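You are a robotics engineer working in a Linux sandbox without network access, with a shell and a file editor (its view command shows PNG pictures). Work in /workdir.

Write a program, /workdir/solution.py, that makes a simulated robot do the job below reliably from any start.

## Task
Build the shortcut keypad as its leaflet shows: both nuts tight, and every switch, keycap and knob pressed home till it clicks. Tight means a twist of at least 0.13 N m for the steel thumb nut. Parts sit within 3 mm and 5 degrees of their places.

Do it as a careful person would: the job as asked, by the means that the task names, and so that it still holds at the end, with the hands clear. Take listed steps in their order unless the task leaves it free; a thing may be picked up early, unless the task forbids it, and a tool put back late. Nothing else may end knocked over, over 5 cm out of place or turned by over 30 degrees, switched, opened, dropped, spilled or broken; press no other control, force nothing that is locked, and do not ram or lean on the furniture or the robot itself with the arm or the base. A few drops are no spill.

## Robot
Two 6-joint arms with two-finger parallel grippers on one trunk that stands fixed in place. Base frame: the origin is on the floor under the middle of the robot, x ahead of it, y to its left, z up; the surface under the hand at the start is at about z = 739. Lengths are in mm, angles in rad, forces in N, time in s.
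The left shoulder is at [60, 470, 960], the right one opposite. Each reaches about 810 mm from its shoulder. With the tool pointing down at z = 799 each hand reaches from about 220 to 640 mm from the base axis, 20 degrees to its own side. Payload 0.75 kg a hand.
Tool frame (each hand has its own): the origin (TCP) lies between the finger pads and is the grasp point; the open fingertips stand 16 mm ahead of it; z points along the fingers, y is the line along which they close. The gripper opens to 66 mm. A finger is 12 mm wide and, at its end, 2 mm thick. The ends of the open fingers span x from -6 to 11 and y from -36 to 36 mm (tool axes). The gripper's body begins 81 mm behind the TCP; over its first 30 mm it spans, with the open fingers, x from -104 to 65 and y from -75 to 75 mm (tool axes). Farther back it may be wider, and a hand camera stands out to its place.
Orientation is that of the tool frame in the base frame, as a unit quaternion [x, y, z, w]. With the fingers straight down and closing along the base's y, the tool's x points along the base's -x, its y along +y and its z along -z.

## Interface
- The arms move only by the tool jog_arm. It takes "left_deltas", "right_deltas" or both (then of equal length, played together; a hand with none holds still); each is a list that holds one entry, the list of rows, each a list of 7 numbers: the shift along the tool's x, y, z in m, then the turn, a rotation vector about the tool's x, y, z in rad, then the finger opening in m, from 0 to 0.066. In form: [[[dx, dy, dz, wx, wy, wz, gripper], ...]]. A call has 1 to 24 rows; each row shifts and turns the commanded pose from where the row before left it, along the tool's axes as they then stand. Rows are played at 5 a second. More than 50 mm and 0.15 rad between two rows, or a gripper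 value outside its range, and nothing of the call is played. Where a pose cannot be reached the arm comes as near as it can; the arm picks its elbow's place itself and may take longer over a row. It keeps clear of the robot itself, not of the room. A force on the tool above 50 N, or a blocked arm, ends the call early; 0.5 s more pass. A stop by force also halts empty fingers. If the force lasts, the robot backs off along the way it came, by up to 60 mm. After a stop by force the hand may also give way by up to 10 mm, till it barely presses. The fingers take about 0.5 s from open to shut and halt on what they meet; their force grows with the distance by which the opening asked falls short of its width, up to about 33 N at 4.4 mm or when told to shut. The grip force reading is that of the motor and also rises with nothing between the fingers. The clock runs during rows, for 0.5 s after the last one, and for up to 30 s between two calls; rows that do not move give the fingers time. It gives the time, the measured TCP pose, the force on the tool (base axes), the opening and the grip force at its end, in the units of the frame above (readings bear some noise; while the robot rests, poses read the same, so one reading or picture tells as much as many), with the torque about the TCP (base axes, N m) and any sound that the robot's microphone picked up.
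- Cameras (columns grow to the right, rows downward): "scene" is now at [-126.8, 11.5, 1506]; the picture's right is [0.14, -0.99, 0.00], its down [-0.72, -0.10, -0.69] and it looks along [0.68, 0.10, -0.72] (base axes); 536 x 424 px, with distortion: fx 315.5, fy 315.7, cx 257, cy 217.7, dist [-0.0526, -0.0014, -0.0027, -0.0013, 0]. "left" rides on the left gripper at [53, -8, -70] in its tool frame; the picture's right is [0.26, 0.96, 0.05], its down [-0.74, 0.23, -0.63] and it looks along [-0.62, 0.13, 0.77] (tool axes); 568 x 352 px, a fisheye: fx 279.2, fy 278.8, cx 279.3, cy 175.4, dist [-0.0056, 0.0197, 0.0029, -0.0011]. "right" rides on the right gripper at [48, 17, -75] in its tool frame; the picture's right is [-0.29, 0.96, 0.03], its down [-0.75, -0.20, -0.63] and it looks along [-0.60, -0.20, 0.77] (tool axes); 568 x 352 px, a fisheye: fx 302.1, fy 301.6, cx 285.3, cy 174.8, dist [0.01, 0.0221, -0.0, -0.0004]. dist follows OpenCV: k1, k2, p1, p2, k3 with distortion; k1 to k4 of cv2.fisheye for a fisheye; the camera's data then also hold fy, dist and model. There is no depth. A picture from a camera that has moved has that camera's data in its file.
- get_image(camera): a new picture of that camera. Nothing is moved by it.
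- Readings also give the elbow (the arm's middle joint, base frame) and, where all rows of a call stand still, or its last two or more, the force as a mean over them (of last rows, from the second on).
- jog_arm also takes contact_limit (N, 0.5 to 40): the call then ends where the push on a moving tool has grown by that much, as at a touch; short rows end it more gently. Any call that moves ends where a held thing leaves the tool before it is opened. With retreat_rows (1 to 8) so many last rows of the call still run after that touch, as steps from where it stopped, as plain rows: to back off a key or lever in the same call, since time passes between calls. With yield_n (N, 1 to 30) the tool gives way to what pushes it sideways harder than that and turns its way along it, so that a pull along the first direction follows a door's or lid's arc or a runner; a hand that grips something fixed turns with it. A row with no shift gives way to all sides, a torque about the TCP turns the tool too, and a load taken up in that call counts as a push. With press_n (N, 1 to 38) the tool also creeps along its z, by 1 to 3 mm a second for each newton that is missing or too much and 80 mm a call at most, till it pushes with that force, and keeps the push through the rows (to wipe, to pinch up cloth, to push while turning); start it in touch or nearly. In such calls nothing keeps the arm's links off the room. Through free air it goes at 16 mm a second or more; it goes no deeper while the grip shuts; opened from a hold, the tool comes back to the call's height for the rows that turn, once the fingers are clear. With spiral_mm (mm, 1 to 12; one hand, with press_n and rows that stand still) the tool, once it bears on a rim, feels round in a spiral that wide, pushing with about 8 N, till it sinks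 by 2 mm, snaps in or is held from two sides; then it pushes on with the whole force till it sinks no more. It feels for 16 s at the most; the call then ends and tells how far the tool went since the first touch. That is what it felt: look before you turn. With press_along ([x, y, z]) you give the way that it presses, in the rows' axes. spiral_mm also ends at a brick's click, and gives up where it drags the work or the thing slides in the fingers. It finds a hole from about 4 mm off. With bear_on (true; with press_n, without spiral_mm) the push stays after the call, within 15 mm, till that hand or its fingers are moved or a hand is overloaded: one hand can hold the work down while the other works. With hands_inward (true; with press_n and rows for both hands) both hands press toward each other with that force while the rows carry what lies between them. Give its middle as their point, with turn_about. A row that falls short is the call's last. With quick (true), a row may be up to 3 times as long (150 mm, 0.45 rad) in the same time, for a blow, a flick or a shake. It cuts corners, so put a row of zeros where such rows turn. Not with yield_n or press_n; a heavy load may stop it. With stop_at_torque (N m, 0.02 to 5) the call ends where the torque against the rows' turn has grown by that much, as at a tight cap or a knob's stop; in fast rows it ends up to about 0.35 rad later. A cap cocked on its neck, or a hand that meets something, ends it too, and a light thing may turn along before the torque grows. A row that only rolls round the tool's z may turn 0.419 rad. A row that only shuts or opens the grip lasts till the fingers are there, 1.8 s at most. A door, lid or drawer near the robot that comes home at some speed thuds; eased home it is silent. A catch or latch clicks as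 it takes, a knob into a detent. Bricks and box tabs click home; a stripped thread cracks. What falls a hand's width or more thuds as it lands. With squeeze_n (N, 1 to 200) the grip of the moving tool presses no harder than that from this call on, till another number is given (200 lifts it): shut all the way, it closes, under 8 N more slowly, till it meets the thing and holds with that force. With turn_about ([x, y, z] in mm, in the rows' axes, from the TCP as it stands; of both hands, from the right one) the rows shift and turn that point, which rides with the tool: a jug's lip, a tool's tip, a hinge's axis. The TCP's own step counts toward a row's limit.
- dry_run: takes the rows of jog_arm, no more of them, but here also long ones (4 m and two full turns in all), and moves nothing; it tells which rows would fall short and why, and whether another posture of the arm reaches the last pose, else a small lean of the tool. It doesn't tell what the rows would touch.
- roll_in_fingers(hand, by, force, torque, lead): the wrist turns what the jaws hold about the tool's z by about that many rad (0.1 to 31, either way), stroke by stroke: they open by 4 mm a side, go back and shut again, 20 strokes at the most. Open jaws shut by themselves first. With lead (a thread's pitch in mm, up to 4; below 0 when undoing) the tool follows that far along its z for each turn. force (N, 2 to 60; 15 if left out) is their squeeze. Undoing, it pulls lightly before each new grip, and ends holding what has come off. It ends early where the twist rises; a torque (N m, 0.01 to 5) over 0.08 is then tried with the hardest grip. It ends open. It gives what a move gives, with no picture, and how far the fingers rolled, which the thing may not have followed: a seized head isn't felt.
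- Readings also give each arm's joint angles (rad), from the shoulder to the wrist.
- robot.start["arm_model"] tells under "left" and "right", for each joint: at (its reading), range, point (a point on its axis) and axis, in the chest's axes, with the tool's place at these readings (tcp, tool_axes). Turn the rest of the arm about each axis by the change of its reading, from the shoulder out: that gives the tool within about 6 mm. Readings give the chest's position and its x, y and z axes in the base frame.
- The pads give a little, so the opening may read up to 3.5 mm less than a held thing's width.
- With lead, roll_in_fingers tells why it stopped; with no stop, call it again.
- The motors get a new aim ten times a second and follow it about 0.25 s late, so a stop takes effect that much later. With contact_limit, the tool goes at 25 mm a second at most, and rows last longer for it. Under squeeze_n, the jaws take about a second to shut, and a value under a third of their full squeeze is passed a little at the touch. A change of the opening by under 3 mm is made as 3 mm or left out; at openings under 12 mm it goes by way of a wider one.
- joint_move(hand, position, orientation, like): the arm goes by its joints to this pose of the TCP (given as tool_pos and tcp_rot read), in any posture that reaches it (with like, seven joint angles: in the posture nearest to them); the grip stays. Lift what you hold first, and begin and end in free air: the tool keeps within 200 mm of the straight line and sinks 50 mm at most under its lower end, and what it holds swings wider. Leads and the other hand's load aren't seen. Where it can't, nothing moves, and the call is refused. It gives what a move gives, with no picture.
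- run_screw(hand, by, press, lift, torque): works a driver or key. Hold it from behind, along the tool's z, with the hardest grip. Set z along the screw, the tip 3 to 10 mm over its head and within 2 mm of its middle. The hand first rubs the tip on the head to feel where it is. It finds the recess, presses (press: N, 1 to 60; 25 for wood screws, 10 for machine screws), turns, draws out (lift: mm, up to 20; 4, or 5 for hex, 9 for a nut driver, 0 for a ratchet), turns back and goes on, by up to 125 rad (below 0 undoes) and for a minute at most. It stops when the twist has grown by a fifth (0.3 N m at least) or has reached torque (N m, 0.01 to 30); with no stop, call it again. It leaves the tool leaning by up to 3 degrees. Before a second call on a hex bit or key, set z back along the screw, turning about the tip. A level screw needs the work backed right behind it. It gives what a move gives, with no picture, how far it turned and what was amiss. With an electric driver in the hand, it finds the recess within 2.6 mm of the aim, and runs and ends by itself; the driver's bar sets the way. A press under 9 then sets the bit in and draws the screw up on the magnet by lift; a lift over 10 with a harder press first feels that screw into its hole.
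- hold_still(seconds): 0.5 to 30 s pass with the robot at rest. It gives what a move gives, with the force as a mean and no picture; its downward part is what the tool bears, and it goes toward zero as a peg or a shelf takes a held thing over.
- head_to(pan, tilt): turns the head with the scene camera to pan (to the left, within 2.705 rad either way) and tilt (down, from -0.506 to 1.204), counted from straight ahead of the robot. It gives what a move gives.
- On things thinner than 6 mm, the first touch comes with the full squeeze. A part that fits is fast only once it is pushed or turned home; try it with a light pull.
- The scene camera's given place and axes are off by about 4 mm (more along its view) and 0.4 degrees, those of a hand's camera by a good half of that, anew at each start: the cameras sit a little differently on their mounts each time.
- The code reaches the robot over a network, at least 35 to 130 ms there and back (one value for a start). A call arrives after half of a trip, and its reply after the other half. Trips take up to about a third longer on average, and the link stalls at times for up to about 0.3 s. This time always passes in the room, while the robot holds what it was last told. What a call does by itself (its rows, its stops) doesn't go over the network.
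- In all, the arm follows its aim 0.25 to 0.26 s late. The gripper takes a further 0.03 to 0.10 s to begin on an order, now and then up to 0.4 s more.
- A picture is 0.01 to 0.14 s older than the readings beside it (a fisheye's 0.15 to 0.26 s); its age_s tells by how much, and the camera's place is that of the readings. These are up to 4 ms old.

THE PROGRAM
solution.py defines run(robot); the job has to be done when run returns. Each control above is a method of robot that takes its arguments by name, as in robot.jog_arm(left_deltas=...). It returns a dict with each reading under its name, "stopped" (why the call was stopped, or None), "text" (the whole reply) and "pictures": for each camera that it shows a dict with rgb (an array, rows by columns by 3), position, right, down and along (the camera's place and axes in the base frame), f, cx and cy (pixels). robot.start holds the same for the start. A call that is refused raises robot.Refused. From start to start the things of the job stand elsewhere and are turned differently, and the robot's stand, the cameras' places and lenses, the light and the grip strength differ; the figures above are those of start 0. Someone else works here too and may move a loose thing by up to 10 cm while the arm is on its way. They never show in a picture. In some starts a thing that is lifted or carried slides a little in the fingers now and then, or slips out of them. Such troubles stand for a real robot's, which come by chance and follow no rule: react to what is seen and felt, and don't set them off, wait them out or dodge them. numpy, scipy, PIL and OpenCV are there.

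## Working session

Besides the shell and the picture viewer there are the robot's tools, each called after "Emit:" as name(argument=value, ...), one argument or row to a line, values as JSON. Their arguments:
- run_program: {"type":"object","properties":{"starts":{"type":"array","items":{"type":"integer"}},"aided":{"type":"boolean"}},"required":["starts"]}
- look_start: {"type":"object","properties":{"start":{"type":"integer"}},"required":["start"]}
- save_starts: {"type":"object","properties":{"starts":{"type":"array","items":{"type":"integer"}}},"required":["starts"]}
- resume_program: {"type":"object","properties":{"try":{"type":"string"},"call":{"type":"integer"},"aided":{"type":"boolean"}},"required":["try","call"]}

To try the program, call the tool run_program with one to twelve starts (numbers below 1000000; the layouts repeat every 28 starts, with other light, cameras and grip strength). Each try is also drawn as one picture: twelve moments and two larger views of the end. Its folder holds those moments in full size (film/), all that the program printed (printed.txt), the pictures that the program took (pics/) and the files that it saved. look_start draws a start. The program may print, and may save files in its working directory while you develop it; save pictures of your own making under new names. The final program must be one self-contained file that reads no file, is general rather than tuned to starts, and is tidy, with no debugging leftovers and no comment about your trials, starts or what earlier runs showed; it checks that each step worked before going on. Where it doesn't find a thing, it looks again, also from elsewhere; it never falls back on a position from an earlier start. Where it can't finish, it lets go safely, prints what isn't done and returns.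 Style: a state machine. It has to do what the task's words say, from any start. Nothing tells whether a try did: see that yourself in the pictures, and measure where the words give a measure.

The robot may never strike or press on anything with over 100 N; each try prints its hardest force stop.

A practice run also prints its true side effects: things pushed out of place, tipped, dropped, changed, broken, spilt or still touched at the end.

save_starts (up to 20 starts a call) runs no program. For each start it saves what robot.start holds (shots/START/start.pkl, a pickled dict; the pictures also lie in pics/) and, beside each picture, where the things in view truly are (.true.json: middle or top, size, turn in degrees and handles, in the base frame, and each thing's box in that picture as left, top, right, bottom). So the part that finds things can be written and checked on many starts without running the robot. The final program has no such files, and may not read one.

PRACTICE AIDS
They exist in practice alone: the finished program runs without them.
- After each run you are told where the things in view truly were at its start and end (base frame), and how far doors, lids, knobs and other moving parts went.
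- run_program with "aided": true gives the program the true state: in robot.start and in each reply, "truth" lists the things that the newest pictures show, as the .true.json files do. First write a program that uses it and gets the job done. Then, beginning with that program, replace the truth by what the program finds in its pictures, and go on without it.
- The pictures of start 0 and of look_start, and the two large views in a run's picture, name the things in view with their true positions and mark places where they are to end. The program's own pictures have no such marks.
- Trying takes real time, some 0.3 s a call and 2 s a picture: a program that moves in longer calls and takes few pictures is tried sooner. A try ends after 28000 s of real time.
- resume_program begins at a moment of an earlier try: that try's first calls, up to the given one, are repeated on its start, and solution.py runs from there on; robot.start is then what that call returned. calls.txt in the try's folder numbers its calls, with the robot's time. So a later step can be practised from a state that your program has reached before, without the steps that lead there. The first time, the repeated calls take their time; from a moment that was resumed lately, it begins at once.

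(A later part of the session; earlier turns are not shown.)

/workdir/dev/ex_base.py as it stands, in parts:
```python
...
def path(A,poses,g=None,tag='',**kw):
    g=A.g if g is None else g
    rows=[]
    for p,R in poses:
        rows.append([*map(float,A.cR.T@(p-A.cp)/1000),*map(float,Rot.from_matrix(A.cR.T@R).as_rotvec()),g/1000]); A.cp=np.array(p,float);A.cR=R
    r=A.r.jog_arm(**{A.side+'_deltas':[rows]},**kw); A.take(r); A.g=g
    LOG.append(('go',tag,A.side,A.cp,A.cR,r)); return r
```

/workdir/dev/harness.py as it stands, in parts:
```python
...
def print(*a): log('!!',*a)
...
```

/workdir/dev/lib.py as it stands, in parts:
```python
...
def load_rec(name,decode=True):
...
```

```bash
cd /workdir && cat src/d_parts.py src/f_world.py; cat dev/harness.py dev/full.py dev/mk.sh dev/o.sh dev/ed.py dev/tw.py dev/tr.py dev/show.py
```

```text
# ---------------------------------------------------------------- the kit, at its nominal size

STUDS = np.array([[x, 12.0] for x in (-100, 100)])
SHAFTS = np.array([[x, 16.0] for x in (-36, 36)])
KEYS = np.array([[x, -16.0] for x in range(-72, 73, 24)])
FEET, PLATE_TOP = 0.9, 24.6


def base_shape():
    rounding = ((3.5, 0), (1.3, 0.65), (0, 1.75), (0, 12.25), (1.3, 13.35), (3.5, 14))
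    return union(solid(*(oblong(235.6 - inset, 67.6 - inset, z) for inset, z in rounding), step=4),
                 mark(oblong(235.6, 67.6, 12.25), 6), mark(oblong(200, 5.2, 34, y=7), 8).moved(pose(rot([np.pi / 2, 0, 0]))),
                 *(union(cylinder(12, 14, 18, *at, step=5), cylinder(3.4, 18, 29.7, *at, 9, 6)) for at in STUDS),
                 *(cylinder(5.9, 14, 18, x, y, 9, 5) for x in (-84, -12, 12, 84) for y in (-25, 25)))


def circuit_board_shape():
    encoder = union(solid(square(10.8, 1.6), square(10.8, 6.2), step=4), cylinder(8.8, 6.2, 9.3, corners=9, step=4),
                    cylinder(4.8, 9.3, 20.9, corners=9, step=3))
    return union(solid(oblong(224, 58.1, 0.4), oblong(224, 58.1, 1.6), step=4), *(encoder.at(*at, 0) for at in SHAFTS),
                 *(mark(circle(3.7, 1.6, *at, 8), 3) for at in (*KEYS, *STUDS)))


def plate_holes():
    return union(*(mark(square(13.8, 5, *at), 3.5) for at in KEYS), *(mark(square(12.8, 5, *at), 3.5) for at in SHAFTS))


def plate_shape():
    return union(solid(oblong(224, 58.1, 0), oblong(224, 58.1, 5), step=5), plate_holes(),
                 *(mark(circle(3.7, 5, *at, 8), 3) for at in STUDS))


def switch_shape():
    return union(solid(square(13.7, 3.9), square(13.7, 7.8), step=1.6), solid(square(15.65, 7.8), square(11.9, 14.3)),
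                 solid(square(5.6, 14.3), square(5.6, 17.6)), mark(circle(2.4, 17.6, corners=8)))


def keycap_shape():
    return solid(square(18.1, 0), square(18.1, 1.8), square(14.85, 9.5))


def nut_shape():
    return union(cylinder(15, 0, 9.9, corners=32, step=2.5), mark(circle(3.9, 9.9, corners=16)))


def knob_shape():
    return solid(circle(17.1, 0, corners=32), circle(16.2, 15, corners=32), step=1.5)


class Lie:
    """A way for a part to rest: its pose over the level frame under it, and how it can be held then."""

    def __init__(self, kind, tip):
        self.kind, self.tip = kind, tip
        points = kind.shape.points @ rot([0, tip, 0]).T
        low, high = points.min(0), points.max(0)
        self.pose = pose(rot([0, tip, 0]), [-(low[0] + high[0]) / 2, 0, -low[2]]) if tip else pose()
        self.shape = kind.shape.moved(self.pose)
        on_side = 0 < tip < 3
        self.symmetry = 1 if on_side else kind.symmetry
        self.holds = turned(pose(position=0.3 * (high - low) * UP), 1 + on_side) if tip else kind.holds
        self.yaws = [0] if self.symmetry == ROUND else np.arange(0, 2 * np.pi / self.symmetry - 0.01, np.pi / 16)


class Kind:
    """A kind of part. Rim and home are its heights over the bench where it first meets its seat, and when it is fitted."""

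    def __init__(self, name, shape, width, holds, symmetry, places, rim, home, tips=()):
        self.name, self.shape, self.width, self.holds, self.symmetry = name, shape, width, holds, symmetry
        self.places, self.rim, self.home = places, rim, home
        self.lies = [Lie(self, tip) for tip in (0, *tips)]


def holds(height, places=((0, 0),), turns=1):
    return [hold for at in places for hold in turned(pose(position=[*at, height]), turns)]


ROUND = 12
CIRCUIT_BOARD = Kind("circuit board", circuit_board_shape(), 10.8, holds(2.9, SHAFTS, 4), 1, [(0, 0)], 29.7, 18.0)
PLATE = Kind("switch plate", plate_shape(), 58.1, holds(-0.5, [(0, 0), (-30, 0), (30, 0)], 2), 1, [(0, 0)], 29.7, 19.6)
NUT = Kind("thumb nut", nut_shape(), 15.0, holds(3.0, [(-2.8, 0)]), ROUND, STUDS, 29.7, PLATE_TOP, [1.57])
SWITCH = Kind("switch", switch_shape(), 15.0, holds(9.3), 4, KEYS, 21.3, 16.8, [1.38, 1.85])
KEYCAP = Kind("keycap", keycap_shape(), 18.0, holds(3.0), 4, KEYS, 34.4, 29.0, [1.78, np.pi])
KNOB = Kind("knob", knob_shape(), 16.6, holds(7.0), ROUND, SHAFTS, 38.0, 26.3, [1.6, np.pi])
BOARDS, SMALL_PARTS = (CIRCUIT_BOARD, PLATE), (NUT, SWITCH, KEYCAP, KNOB)


def finger_pair(gap, sections):
    """Two mirrored solids over cross sections (z, x from, x to, y from, y to), y counted from the pad."""
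    return union(*(solid(*(oblong(x1 - x0, y1 - y0, z, (x0 + x1) / 2, side * (gap + y0 + y1) / 2)
                           for z, x0, x1, y0, y1 in sections), step=1.5) for side in (-1, 1)))


FINGERTIP = ((-14, -11.4, 14.8, 2.7, 14.3), (15.7, -1.1, 8.8, 0, 1.6))
FINGER_SHANK = ((-62, -28, 25, 6, 36), (-14, -11.4, 14.8, 2.7, 14.3))
FINGER_ROOT = ((-75, -30, 21, 12, 42), (-46, -20, 21, 12, 40), (-34, -15, 18, 12, 33))


def hand_points(opening):
    """Points on the outside of a hand, in the tool's frame."""
    fingers = [finger_pair(opening, sections).points[::every] for sections, every in ((FINGERTIP, 2), (FINGER_SHANK, 8))]
    body = [oblong(56, 150, -68), oblong(56, 150, -100), oblong(14, 58, -66, 59), oblong(14, 58, -95, 59),
            oblong(24, 44, -100, -92), oblong(24, 44, -140, -92), square(70, -235), oblong(56, 50, -68)]
    return np.vstack(fingers + body)


LEAFLET_SLOPE = 1.07
LEAFLET_HEIGHT = 0.71                  # as the next two, in widths of the leaflet
DRAWING_PLACE, DRAWING_SCALE = np.array([0.3167, 0.105, 0.0]), 0.001247


def leaflet_shape(width):
    """The sheet and its darker pictures, about the middle of its lower edge."""
    slanted = np.array([[-0.146, 0.005, 0], [0.126, -0.054, 0], [0.146, -0.003, 0], [-0.119, 0.054, 0]])
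    outlines = (oblong(1, LEAFLET_HEIGHT, 0, y=LEAFLET_HEIGHT / 2), slanted + [-0.321, 0.515, 0],
                slanted * [1, 1.12, 1] + [-0.002, 0.117, 0], slanted * [0.94, 0.82, 1] + [-0.002, 0.543, 0],
                oblong(235.6, 67.6, 0) * DRAWING_SCALE + DRAWING_PLACE)
    return union(*(mark(outline * width, 8) for outline in outlines))


def drawing_shape():
    """The leaflet's drawing of the keypad from above."""
    return union(mark(oblong(235.6, 67.6, 0), 5), *(mark(square(16.5, 0, *at), 5) for at in KEYS),
                 *(mark(circle(17, 0, *at), 5) for at in SHAFTS))


# ---------------------------------------------------------------- colours and loose parts

class Palette:
    """The keys' colours on the leaflet, from left to right, as one camera sees them."""

    def __init__(self, view, drawing):
        def patch(x, y, half):
            return np.median(view.flatten(drawing @ pose(position=[x, y, 0]), half, 1.3)[0], (0, 1))

        self.paper = patch(0, -48, (70, 4))
        self.keys = np.array([self.tint(patch(*at, (3, 3))) for at in KEYS])

    def tint(self, colour):
        """A colour's hue as a direction, which shortens near grey, and its saturation."""
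        balanced = (colour + 1) / self.paper
        red, green, blue = balanced / balanced.max()
        chroma = np.array([red - (green + blue) / 2, 0.866 * (green - blue)])
        return np.r_[chroma * norm(chroma) / (chroma @ chroma + 0.17 ** 2), 0.7 * norm(chroma)]


class Sighting:
    """Something that may be a loose part: how well it matches each kind, and each colour of the leaflet."""

    def __init__(self, views, point, scale, palettes, any_lie):
        ball = np.vstack([circle(30, 0, corners=6), circle(30, 18, corners=6)]) + point

        def worth(view):
            camera = view.camera
            clear = view.shows(view.pixels(apply(inverse(camera), ball))[None]).mean()
            return (clear + 0.01) ** 4 * (camera[2, 3] - point[2]) / norm(camera[:3, 3] - point) ** 2

        views = sorted(views, key=worth, reverse=True)[:3]
        weights = [worth(view) ** 2 for view in views]
        self.matches = {}
        for kind in SMALL_PARTS:
            for lie in kind.lies if any_lie else kind.lies[:1]:
                frame, fits = follow(views, lie.shape, pose(position=point + UP), scale, 14, lie.yaws,
                                     [4, 4, 3.5, 0.003, 0.003, 0.15])
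                score = np.average([fit.support for fit in fits], weights=weights) * (1.2 if kind is SWITCH else 1)
                score -= 0.06 * (lie.tip > 0)
                if kind not in self.matches or score > self.matches[kind][0]:
                    self.matches[kind] = (score, lie, frame, fits)
        self.kind = max(self.matches, key=lambda kind: self.matches[kind][0])
        self.score, lie, frame, fits = self.matches[self.kind]
        self.position = frame[:3, 3]
        inner = 0.4 * lie.shape.points.mean(0) + 0.6 * lie.shape.points
        distances, brightness = [], []
        for view, fit in zip(views, fits):
            colours, palette = view.colours(view.pixels(apply(fit.pose, inner))[None])[0], palettes[view.arm]
            colour = np.median(colours[np.argsort(colours.sum(1))[:len(colours) // 2]], 0)      # highlights are clipped
            distances.append(norm(np.vstack([palette.keys, np.zeros(3)]) - palette.tint(colour)))
            brightness.append(colour.max())
        self.off_colour = np.average(distances, 0, weights * np.clip(260 - np.array(brightness), 5, 35))
        self.darkness = np.clip((110 - np.average(brightness, weights=weights)) / 35, 0, 1)

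    def unlike(self, kind, number):
        """How little this looks like the part of that kind that goes to its place of that number."""
        score = self.matches[kind][0]
        off_colour = self.off_colour[number if kind in (SWITCH, KEYCAP) else -1]
        return 2 * (0.85 - score) + self.score - score + off_colour + 0.7 * abs(self.darkness - (kind is KNOB))


# ---------------------------------------------------------------- the room

class Room:
    """What the hands must keep clear of: the leaflet, the robot's body and all that lies on the bench."""

    CELL, MIDDLE, HALF = 1.25, np.array([490.0, 0.0]), np.array([260, 440])

    def __init__(self):
        self.bench = self.leaflet = self.leaflet_width = None
        self.cluttered = np.ones(2 * self.HALF[::-1] + 1, np.float32)
        self.clutter_height = self.known_height = 0 * self.cluttered

    def cells(self, points):
        return np.clip(np.round((points[..., :2] - self.MIDDLE) / self.CELL).astype(np.int32) + self.HALF, 0, 2 * self.HALF)

    def grid(self):
        rows, columns = np.indices(self.cluttered.shape, np.float32)
        return (np.dstack([columns, rows]) - self.HALF) * self.CELL + self.MIDDLE

    def disc(self, diameter):
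        return cv2.getStructuringElement(cv2.MORPH_ELLIPSE, (int(diameter / self.CELL) | 1,) * 2)

    def paint(self, layer, points, value):
        return cv2.fillConvexPoly(layer, cv2.convexHull(self.cells(points).astype(np.int32)), value)

    def map(self, views):
        """Notes where the bench is bare wood, and gives the spots where edges run all ways, as they do on a small part."""
        grid, plane = self.grid(), pose(position=[*self.MIDDLE, self.bench + 9])
        middle = (np.abs(grid - self.MIDDLE) < [150, 250]).all(-1)
        weight, bare, busy = 0.002, 0.0, 0.0

        def laid_flat(view):
            camera = view.camera
            image, clear = view.flatten(inverse(camera) @ plane, self.HALF, self.CELL)
            height = camera[2, 3] - self.bench
            nearness = 200 * height / (height ** 2 + ((grid - camera[:2, 3]) ** 2).sum(-1))
            return image, cv2.erode(clear, np.ones((17, 17))) * nearness ** 5

        for arm in {view.arm for view in views}:
            own = [view for view in views if view.arm is arm]
            wood = np.median(np.vstack([image[middle & (worth > 0.05)][::20] for image, worth in map(laid_flat, own)]), 0)
            for image, worth in map(laid_flat, own):
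                xx, yy, xy = gradient_products(image)
                edgy = np.dstack([xx + yy, xx - yy, 2 * xy]) / (xx + yy + 8.0 ** 2)[..., None]
                around = cv2.GaussianBlur(edgy, (0, 0), 6 / self.CELL)
                ratio = np.log((image + 10) / (wood + 10))
                shade = ratio.mean(-1)
                wooden = (norm(ratio - shade[..., None]) < 0.22) & (shade > -0.7)
                bare = bare + worth * (wooden & (cv2.GaussianBlur(edgy[..., 0], (0, 0), 1.5) < 0.45))
                busy, weight = busy + worth * (around[..., 0] - norm(around[..., 1:])), weight + worth
        self.cluttered = np.clip(1.4 - 2 * bare / weight, 0, 1).astype(np.float32)
        busy = cv2.GaussianBlur(busy / weight, (0, 0), 2)
        return grid[(busy == cv2.dilate(busy, np.ones((13, 13)))) & (busy > 0.24)]

    def discount(self, outlines):
        """Takes known things out of the clutter. Of the rest, what is broad is taken to be tall."""
        for outline in outlines:
            self.paint(self.cluttered, outline, 0)
        self.cluttered = cv2.morphologyEx(self.cluttered, cv2.MORPH_OPEN, self.disc(4))
        broad = cv2.morphologyEx((self.cluttered > 0.5).astype(np.uint8), cv2.MORPH_OPEN, self.disc(40))
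        self.clutter_height = 18 + 32 * cv2.dilate(broad, self.disc(16))

    def set_known(self, outlines):
        self.known_height = 0 * self.cluttered
        for outline in sorted(outlines, key=lambda points: points[0, 2]):
            self.paint(self.known_height, outline, outline[:, 2].mean() - self.bench)

    def intrusion(self, points, margin=10.0):
        """How deep the points go into the margins round the leaflet and the robot's body."""
        x, y, z = apply(inverse(self.leaflet), points).T
        leaflet = np.minimum.reduce([self.leaflet_width / 2 - np.abs(x), LEAFLET_HEIGHT * self.leaflet_width - y, -z])
        body = np.minimum(190 - points[:, 0], 848 - points[:, 2])
        return max(0.0, leaflet.max() + margin, body.max() + min(margin, 10))

    def hindrance(self, points):
        """The cost of having a hand at these points."""
        cells, height = tuple(self.cells(points).T[::-1]), points[:, 2] - self.bench
        doubtful = (self.cluttered[cells] * np.clip(self.clutter_height[cells] - height, 0, 10)).mean()
        certain = np.clip(self.known_height[cells] - height, 0, self.known_height[cells])
        return 0.3 * doubtful + 0.1 * norm(certain) + max(0.0, -4 - height.min()) + (self.intrusion(points) / 10) ** 2

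    def free_spots(self, arms, kept_free=None, count=3):
        """Spots on bare wood, far from all else, that these arms reach well."""
        free = ((self.cluttered < 0.4) & (self.known_height == 0)).astype(np.uint8)
        if kept_free is not None:
            self.paint(free, kept_free, 0)
        grid, spots = self.grid(), []
        cost = (30 / np.clip(self.CELL * cv2.distanceTransform(free, cv2.DIST_L2, 3), 1, 55)) ** 3
        for arm in arms:
            distance = norm(grid - arm.chain.shoulder[:2])
            cost += np.clip(np.abs(distance - 450) - 110, 0, None) / 150 + np.abs(grid[..., 0] - 390) / 1500
        for _ in range(count):
            spots.append(np.r_[grid.reshape(-1, 2)[cost.argmin()], self.bench])
            cost[norm(grid - spots[-1][:2]) < 20] = np.inf
        return spots


# ---- dev harness (after rec.py)
import builtins, traceback
OUT=None; ROBOT=None
def log(*a):
    builtins.print(ROBOT.n,'t%.0f'%ROBOT.t,*a,file=OUT,flush=True)
def print(*a): log('!!',*a)
_KINDS={k.name:k for k in BOARDS+SMALL_PARTS}
class _P(pickle.Pickler):
    def persistent_id(s,o):
        if o is ROBOT: return ('robot',)
        if isinstance(o,Kind): return ('kind',o.name)
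        if isinstance(o,Lie): return ('lie',o.kind.name,o.kind.lies.index(o))
        if isinstance(o,State): return ('state',o.name)
        if isinstance(o,(Fit,View)): return ('none',)
        if isinstance(o,type) and globals().get(o.__name__) is o and o.__module__==Rec.__module__: return ('g',o.__name__)
        return None
class _U(pickle.Unpickler):
    def persistent_load(s,p): return {'robot':lambda:ROBOT,'kind':lambda:_KINDS[p[1]],'lie':lambda:_KINDS[p[1]].lies[p[2]],'state':lambda:State[p[1]],'none':lambda:None,'g':lambda:globals()[p[1]]}[p[0]]()
import gzip
def save_state(obj,tag=''):
    with gzip.open('dbg/state_%d_%s.pkl'%(ROBOT.n,tag),'wb',1) as f: _P(f).dump(obj)
def load_state(run,call,tag='*'):
    import glob
    if ROBOT: ROBOT.n=call
    return _U(gzip.open(sorted(glob.glob(f'/workdir/runs/{run}/dbg/state_{call}_{tag}.pkl'),key=os.path.getmtime)[0],'rb')).load()
def begin(robot):
    global OUT,ROBOT
    OUT=open('out.txt','w'); ROBOT=Rec(robot); os.makedirs('dbg',exist_ok=True); return ROBOT
DEG=np.array([1,1,1,57.3,57.3,57.3])
def tru(name,near=None):
    c=[t for t in ROBOT.truth or [] if name in t['name']]
    if near is not None: c=sorted((t for t in c if norm(np.array(t['centre'])-near)<40),key=lambda t:norm(np.array(t['centre'])-near))
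    return c[0] if c else None
def true_pose(t): return level([*t['centre'][:2],t['foot_top_z'][0]],np.radians(t['yaw']))
def brief(t): return t and '| %s %d %d z%d yaw%d tilt%d'%(t['name'][:9],*t['centre'][:2],t['foot_top_z'][0]-(tru('keypad base') or t)['foot_top_z'][0],t['yaw'],t['tilt'])
def _wrap(cls,name,after):
    f=getattr(cls,name)
    def g(self,*a,**k):
        r=f(self,*a,**k)
        if ROBOT: after(self,r,*a,**k)
        return r
    setattr(cls,name,g)
def _fit(self,f,view):
    nm='keypad' if self is JOB.keypad else 'tips' if not self.of_kit else 'part' if self is JOB.cell.part else 'board'
    if f.support>0:
        if JOB.state.name not in ('LOOK_ROUND','SURVEY') and (f.support<0.5 or f.surprise>2.5): log('   fit',nm,'s%.2f v%.2f m%.1f'%(f.support,f.in_view,f.surprise),(f.change*DEG).round(1))
        ROBOT.put('fit',{'n':ROBOT.n,'name':nm,'s':f.support},(view.pixels(apply(f.pose,f.points)).astype(np.float32),f.hits.astype(np.float32)))
_wrap(Thing,'fit',_fit)
def _move(self,r,*t,**k):
    m=self.miss(t[-1],PINCH)
    if norm(m[:3])>4 and JOB.state.name not in ('LOOK_ROUND','SURVEY','FIND') or norm(m[:3])>12: log('   move',self.side,t[-1][:3,3].round(),'miss',m[:3].round(1))
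_wrap(Arm,'move',_move)
_wrap(Arm,'settle',lambda s,r,t,point=PINCH,*a,**k:r or log('   unsettled',s.miss(t,point)))
_wrap(Arm,'grip',lambda s,r,o:o==0 and log('   gap',r))
_wrap(Arm,'press',lambda s,r,p,*f:log('   press',f[-1],where(),s.reply[s.side+'_contact_force']))
_wrap(Arm,'jog',lambda s,r,rows,**k:JOB.state.name=='SCREW' and s.opening==0 and rows[0][5]>0.1 and log('   roll q%.2f twist %.2f gap %.1f'%(s.joints[5],s.twist,s.gap),brief(tru('nut',s.tool[:3,3]))))
def where():
    j=JOB; k=j.keypad
    return (pose_vector(inverse(k.at(*j.step.place)@j.target)@j.thing.pose)*DEG/[1,1,k.scale,1,1,1]).round(1)
def _work(self,r,arm,held=None,k=1):
    if held:
        j=JOB; t=tru({'switch':'key switch'}.get(j.step.kind.name,j.step.kind.name),held.pose[:3,3])
        log('  at',where(),*([(apply(inverse(j.keypad.at(*s)),held.at(*s)[:3,3])/held.scale).round(1) for s in STUDS] if j.step.kind in BOARDS else []),brief(t))
_wrap(Cell,'look_at_work',_work)
def desc(s): return '%s %.2f tip%.1f %s col%d %.2f'%(s.kind.name,s.score,s.matches[s.kind][1].tip,(s.position-[0,0,JOB.room.bench]).round(1),s.off_colour[:7].argmin()+1,s.off_colour[:7].min())
_wrap(Cell,'inspect',lambda c,s,*a:log('  inspect',desc(s)))
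def instrument(job,until=None):
    global JOB
    JOB=job
    for st in State:
        def make(f,st):
            def g(self):
                if st.name in ('CHOOSE','PLAN','CARRY','SEAT','THREAD','SCREW','PRESS','SLIDE','RECOVER','SURVEY','SET_DOWN','CHECK'): save_state(self,st.name)
                if until and until(self) or os.path.exists('/workdir/STOP'): return None
                if st.name not in ('CHOOSE','PLAN'): log(st.name,self.step,'cpu%.0f'%time.process_time())
                try: r=f(self)
                finally:
                    if st.name=='CHECK': log('  sits',(pose_vector(inverse(self.keypad.at(*self.step.place))@self.thing.pose)*DEG/[1,1,self.keypad.scale,1,1,1]).round(1),brief(tru(self.step.kind.name.replace('switch','key switch') if self.step.kind is SWITCH else self.step.kind.name,self.thing.pose[:3,3])))
                if st.name=='PLAN' and r==State.PICK:
                    P=self.thing.pose@self.grasp
                    log('PLAN',self.arm.side,'direct' if self.direct else 'via %s'%self.target[:2,3].round(),'lean %.2f'%np.arcsin(-P[2,0]),'at',P[:3,3].round(),'hind %.2f'%self.room.hindrance(apply(P,hand_points(opening_for(self.step.kind)))))
                if st.name=='SURVEY':
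                    L=self.loose_parts(); log(' parts',len(L),'of',len(self.cell.sightings),'missing',[str(s) for s in self.steps if s.kind in SMALL_PARTS and s not in L],'worst %.2f'%max([0]+[v.unlike(s.kind,s.number) for s,v in L.items()]),'scale %.3f'%self.keypad.scale)
                if st.name=='MAKE_ROOM': log(' keypad',self.keypad.pose[:2,3].round(),'->',self.goal[:2,3].round())
                return r
            return g
        setattr(Job,st.name.lower(),make(getattr(Job,st.name.lower()),st))
def drive(job,until=None):
    instrument(job,until)
    try: job.run()
    except Exception: log('!! CRASH',traceback.format_exc())
    log('END')
def resume(robot,run,call,tag='*'):
    robot=begin(robot); job=load_state(run,call,tag)
    for a in job.cell.arms: c=a.clicks; a.note(robot.start); a.clicks=c
    return job
def run(robot):
    drive(Job(begin(robot)), lambda j: j.step.setbacks>=3)
#!/bin/bash
cd /workdir; cat src/*.py dev/rec.py dev/harness.py "$@" > solution.py; python3 -m py_compile solution.py
#!/bin/bash
# o.sh run 'from-pattern' lines
for d in /workdir/runs/$1; do echo "== $(basename $d)"; sed -n "/$2/,\$p" $d/out.txt | sed 's/  */ /g; s/ cpu[0-9]*//; s/\[ /[/g' | grep -v "${4:-xxxx}" | cut -c1-150 | head -${3:-40}; done
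def sub(p,*pairs):
    import glob
    p=glob.glob('/workdir/src/'+p+'*')[0] if '/' not in p else p
    s=open(p).read()
    for a,b in zip(pairs[::2],pairs[1::2]):
        assert a in s,(p,a); s=s.replace(a,b)
    open(p,'w').write(s)
def block(p,start,end,new):
    import glob
    p=glob.glob('/workdir/src/'+p+'*')[0]
    s=open(p).read(); a=s.index(start); b=s.index(end,a+1); open(p,'w').write(s[:a]+new+s[b:])
exec(open('/workdir/dev/off.py').read())
run,side,rg=sys.argv[1:4]; lo,hi=map(int,rg.split('-'))
rec=load_rec(run,False); a=Arm(Fake(shot(int(run.split('start')[1])%28)),side,Estimate()); q=None; lag=0; B=None
for n,kw,r in rec:
    if isinstance(r,dict) and 'left_tool_pos' in r:
        a.note(r); B=next((t for t in r.get('truth') or [] if t['name']=='keypad base'),B)
        if lo<=r['n']<=hi and q is not None and (side+'_deltas' in kw or n!='jog_arm'):
            c=sum(row[5] for row in kw.get(side+'_deltas',[[]])[0]); d=-(a.joints[5]-q)*a.chain.sign; lag=lag+c-d if a.gap<16 and not r['stopped'] else 0
            t=min((t for t in r.get('truth') or [] if 'nut' in t['name']),key=lambda t:norm(t['centre']-a.read_pose[:3,3]),default=None)
            print(r['n'],n[:4],{k:v for k,v in kw.items() if 'deltas' not in k},'cmd %.2f lag %.0f twist %.2f gap %.1f grip %.0f'%(c,lag*1e3,a.twist,a.gap,r[side+'_gripper_force']),r[side+'_torque'],t and (t['yaw']-B['yaw'])%360,B['yaw'],(r['stopped'] or '')[:40])
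        q=a.joints[5]
# usage: tr.py run name a-b : truth of a thing relative to the keypad base at each picture
import sys; sys.path.insert(0,'/workdir/dev')
from lib import *
run,nm,rg=sys.argv[1:4]; a,b=map(int,rg.split('-')); B=None; last=None
for name,kw,r in load_rec(run,False):
    if isinstance(r,dict) and r.get('truth'):
        B=next((t for t in r['truth'] if t['name']=='keypad base'),B)
        if a<=r['n']<=b:
            y=np.radians(B['yaw']); R=np.array([[np.cos(y),np.sin(y)],[-np.sin(y),np.cos(y)]])
            s=' | '.join('%s %s z%s yaw%d tilt%d'%(t['name'][:12],(R@np.subtract(t['centre'],B['centre'])[:2]).round(),np.subtract(t['foot_top_z'],B['foot_top_z'][0]),t['yaw']-B['yaw'],t['tilt']) for t in r['truth'] if nm in t['name'])
            if s!=last: print(r['n'],name[:3],'base',B['centre'],B['yaw'],B['tilt'],s)
            last=s
# usage: show.py run cols scale [crop x,y,r] n1 n2 ... | a-b  : pictures by call number with fits drawn
import sys; sys.path.insert(0,'/workdir/dev')
from lib import *
run,cols,k=sys.argv[1],int(sys.argv[2]),float(sys.argv[3]); args=sys.argv[4:]; crop=None; plain='plain' in args; args=[a for a in args if a!='plain']
if ',' in args[0]: crop=list(map(float,args.pop(0).split(',')))
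want=set()
for a in args: want|=set(range(int(a.split('-')[0]),int(a.split('-')[-1])+1))
P={};F={}
for name,kw,r in load_rec(run,False):
    if name=='get_image' and r['n'] in want: P[r['n']]=(kw['camera'],cv2.imdecode(r['pictures'][kw['camera']]['png'],1))
    if name=='fit' and kw['n'] in want and not plain: F.setdefault(kw['n'],[]).append((kw,r))
ims=[]
for n,(cam,rgb) in sorted(P.items()):
    dots=[]
    for kw,(u,h) in F.get(n,[]): dots+=[(u[h>0.4],(0,255,0)),(u[h<=0.4],(255,0,0))]
    if cam=='scene': rgb=cv2.resize(rgb,(568,449))[50:402][::-1,::-1]; dots=[]
    c,r=((284,176),(284,176)) if crop is None else ((568-crop[0],352-crop[1]),(crop[2],crop[-1]))
    ims.append(zoom(rgb,c,r,k,text=f'{n} {cam} '+' '.join('%s %.2f'%(kw['name'],kw['s']) for kw,_ in F.get(n,[])),dots=dots))
save('m.png',grid(ims,cols)); print(sorted(P))
```

```bash
cd /workdir && cat dev/lib.py dev/rec.py dev/off.py; cat > tmp/n.py <<'E'
import sys; sys.path.insert(0,'/workdir/dev')
from lib import *
A=[];B=[];last=None
for n,kw,r in load_rec('041_start32',False):
    if n=='jog_arm' and isinstance(r,dict):
        for side in('left','right'):
            if side+'_deltas' not in kw and r['n']<200:
                rows=list(kw.values())[0][0]
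                still=0
                for row in rows[::-1]:
                    if any(row[:6]): break
                    still+=1
                key=(side,tuple(np.round(r[side+'_tool_pos'],-1)))
                if last and last[0]==key: (A if still<2 else B).append(np.subtract(r[side+'_torque'],last[1]))
                last=(key,r[side+'_torque'])
print(len(A),np.std(A,0)/1.414,len(B),np.std(B,0)/1.414)
E
python3 tmp/n.py; python3 dev/tw.py 041_start32 right 300-420 | grep -v "gap 2" | cut -c1-110 | head -50
```

```text
import pickle,glob,sys,os,json
sys.path.insert(0,'/workdir/dev')
from plot import plot,grid
import numpy as np, cv2
np.set_printoptions(precision=2,suppress=True,linewidth=220)
def rundir(name):
    return sorted(glob.glob(f'/workdir/runs/{name}'))[-1]
def load_rec(name,decode=True):
    out=[]
    with open(rundir(name)+'/rec.pkl','rb') as f:
        while True:
            try: e=pickle.load(f)
            except EOFError: break
            if decode and isinstance(e[2],dict):
                for c in e[2].get('pictures',{}).values(): c['rgb']=cv2.imdecode(c.pop('png'),1)
            out.append(e)
    return out
def save(name,rgb): cv2.imwrite('/workdir/tmp/'+name,np.ascontiguousarray(np.clip(rgb,0,255).astype(np.uint8)[...,::-1]))
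def shot(s): return pickle.load(open(f'/workdir/shots/{s}/start.pkl','rb'))
def zoom(rgb,c,r,k,lines=(),text='',dots=()):
    rx,ry=(r,r) if np.isscalar(r) else r
    M=np.array([[k,0,k*(rx-c[0])],[0,k,k*(ry-c[1])]],float)
    im=cv2.warpAffine(np.clip(rgb,0,255).astype(np.uint8),M,(int(2*rx*k),int(2*ry*k)),flags=cv2.INTER_CUBIC)
    for pts,col in lines:
        cv2.polylines(im,[((np.asarray(pts)*k+M[:,2])*16).astype(np.int32)],False,col,1,cv2.LINE_AA,4)
    for pts,col in dots:
        for p in np.asarray(pts).reshape(-1,2)*k+M[:,2]:
            if abs(p).max()<1e4: cv2.circle(im,(int(p[0]*16),int(p[1]*16)),14,col,-1,cv2.LINE_AA,4)
    im=im[::-1,::-1].copy()
    for i,t in enumerate(text.split('\n')):
        cv2.putText(im,t,(2,12+13*i),0,0.4,(0,0,0),3); cv2.putText(im,t,(2,12+13*i),0,0.4,(255,255,0),1)
    return im
# ---- dev recorder
import pickle, os, time, sys
np.set_printoptions(precision=2,suppress=True,linewidth=220)
class Rec:
    def __init__(s,robot):
        s.r=robot; s.start=robot.start; s.Refused=robot.Refused; s.n=0; s.f=open('rec.pkl','wb'); s.put('start',{},robot.start); s.truth=robot.start.get('truth'); s.t=0
    def put(s,name,kw,r):
        if isinstance(r,dict):
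            r=dict(r); r['n']=s.n; r['pictures']={k:{**{a:b for a,b in c.items() if a!='rgb'},'png':cv2.imencode('.png',c['rgb'],[cv2.IMWRITE_PNG_COMPRESSION,1])[1]} for k,c in r.get('pictures',{}).items()}
        pickle.dump((name,kw,r),s.f); s.f.flush()
    def __getattr__(s,name):
        if name.startswith('__'): raise AttributeError(name)
        def f(**kw):
            s.n+=1
            try: r=getattr(s.r,name)(**kw)
            except s.Refused as e:
                s.put(name,kw,'refused: %s'%e); raise
            s.put(name,kw,r); s.t=r.get('t',s.t)
            if r.get('truth'): s.truth=r['truth']
            if name!='get_image' and extra(r) and globals().get('OUT'): log('   >>',extra(r))
            return r
        return f
def extra(r):
    keep=[l for l in r['text'].split('\n') if not l.startswith(('t:','left_','right_','chest','head pan','left joints','right joints','stops so far'))]
    return ' | '.join(keep)
# offline helpers: load src, replay a recording
import sys; sys.path.insert(0,'/workdir/dev')
from lib import *
import time
for _f in sorted(glob.glob('/workdir/src/*.py')): exec(compile(open(_f).read(),_f,'exec'))
np.set_printoptions(precision=2,suppress=True,linewidth=220)
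class Fake:
    def __init__(s,start): s.start=start
def truth_of(rec):
    T={}
    for n,kw,r in rec:
        if isinstance(r,dict):
            for t in r.get('truth') or []: T[(t['name'],tuple(t['centre']))]=t
    return list(T.values())
def true_pose(t): return level([*t['centre'][:2],t['foot_top_z'][0]],np.radians(t['yaw']))
def pics(rec):
    gap={}
    for i,(n,kw,r) in enumerate(rec):
        if not isinstance(r,dict): continue
        for s in ('left','right'): gap[s]=r.get(s+'_finger_gap',gap.get(s))
        if 'left_tool_pos' in r: last=r
        if n=='get_image': yield i,kw['camera'],r['pictures'][kw['camera']],last
def overlay(view,shape,rel,k=1.5,box=None,text='',fit=None,size=None):
    P,t=shape.seen_from(inverse(rel)[:3,3]); uv=view.pixels(apply(rel,P))
    if box is None: c,r=(284,176),(284,176)
    else:
        c=(uv.min(0)+uv.max(0))/2; r=(uv.max(0)-uv.min(0)).max()/2*box; k=size/2/r+1e-9
    dots=[(uv,(0,255,255))]
    if fit is not None and fit.support>0:
        u=view.pixels(apply(rel,fit.points)); dots=[(u[fit.hits>0.4],(0,255,0)),(u[fit.hits<=0.4],(255,0,0))]
    return zoom(view.lens['rgb'],c,r,k,text=text,dots=dots)
73 [0.02 0.02 0.02] 29 [0.02 0.02 0.02]
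377 jog_ {} cmd 0.00 lag 8 twist 0.02 gap 6.1 grip 0 [-0.01, -0.03, 0.01] 317.0 -99.0 
378 jog_ {} cmd 0.00 lag -7 twist -0.02 gap 6.1 grip 0 [0.18, -0.16, -0.01] 317.0 -99.0 
381 jog_ {} cmd 0.80 lag 0 twist 0.04 gap 66.0 grip 0 [0.1, -0.23, 0.02] 213.0 -99.0 
383 jog_ {} cmd -1.00 lag 0 twist -0.05 gap 66.0 grip 0 [0.14, -0.28, -0.05] 213.0 -99.0 
```

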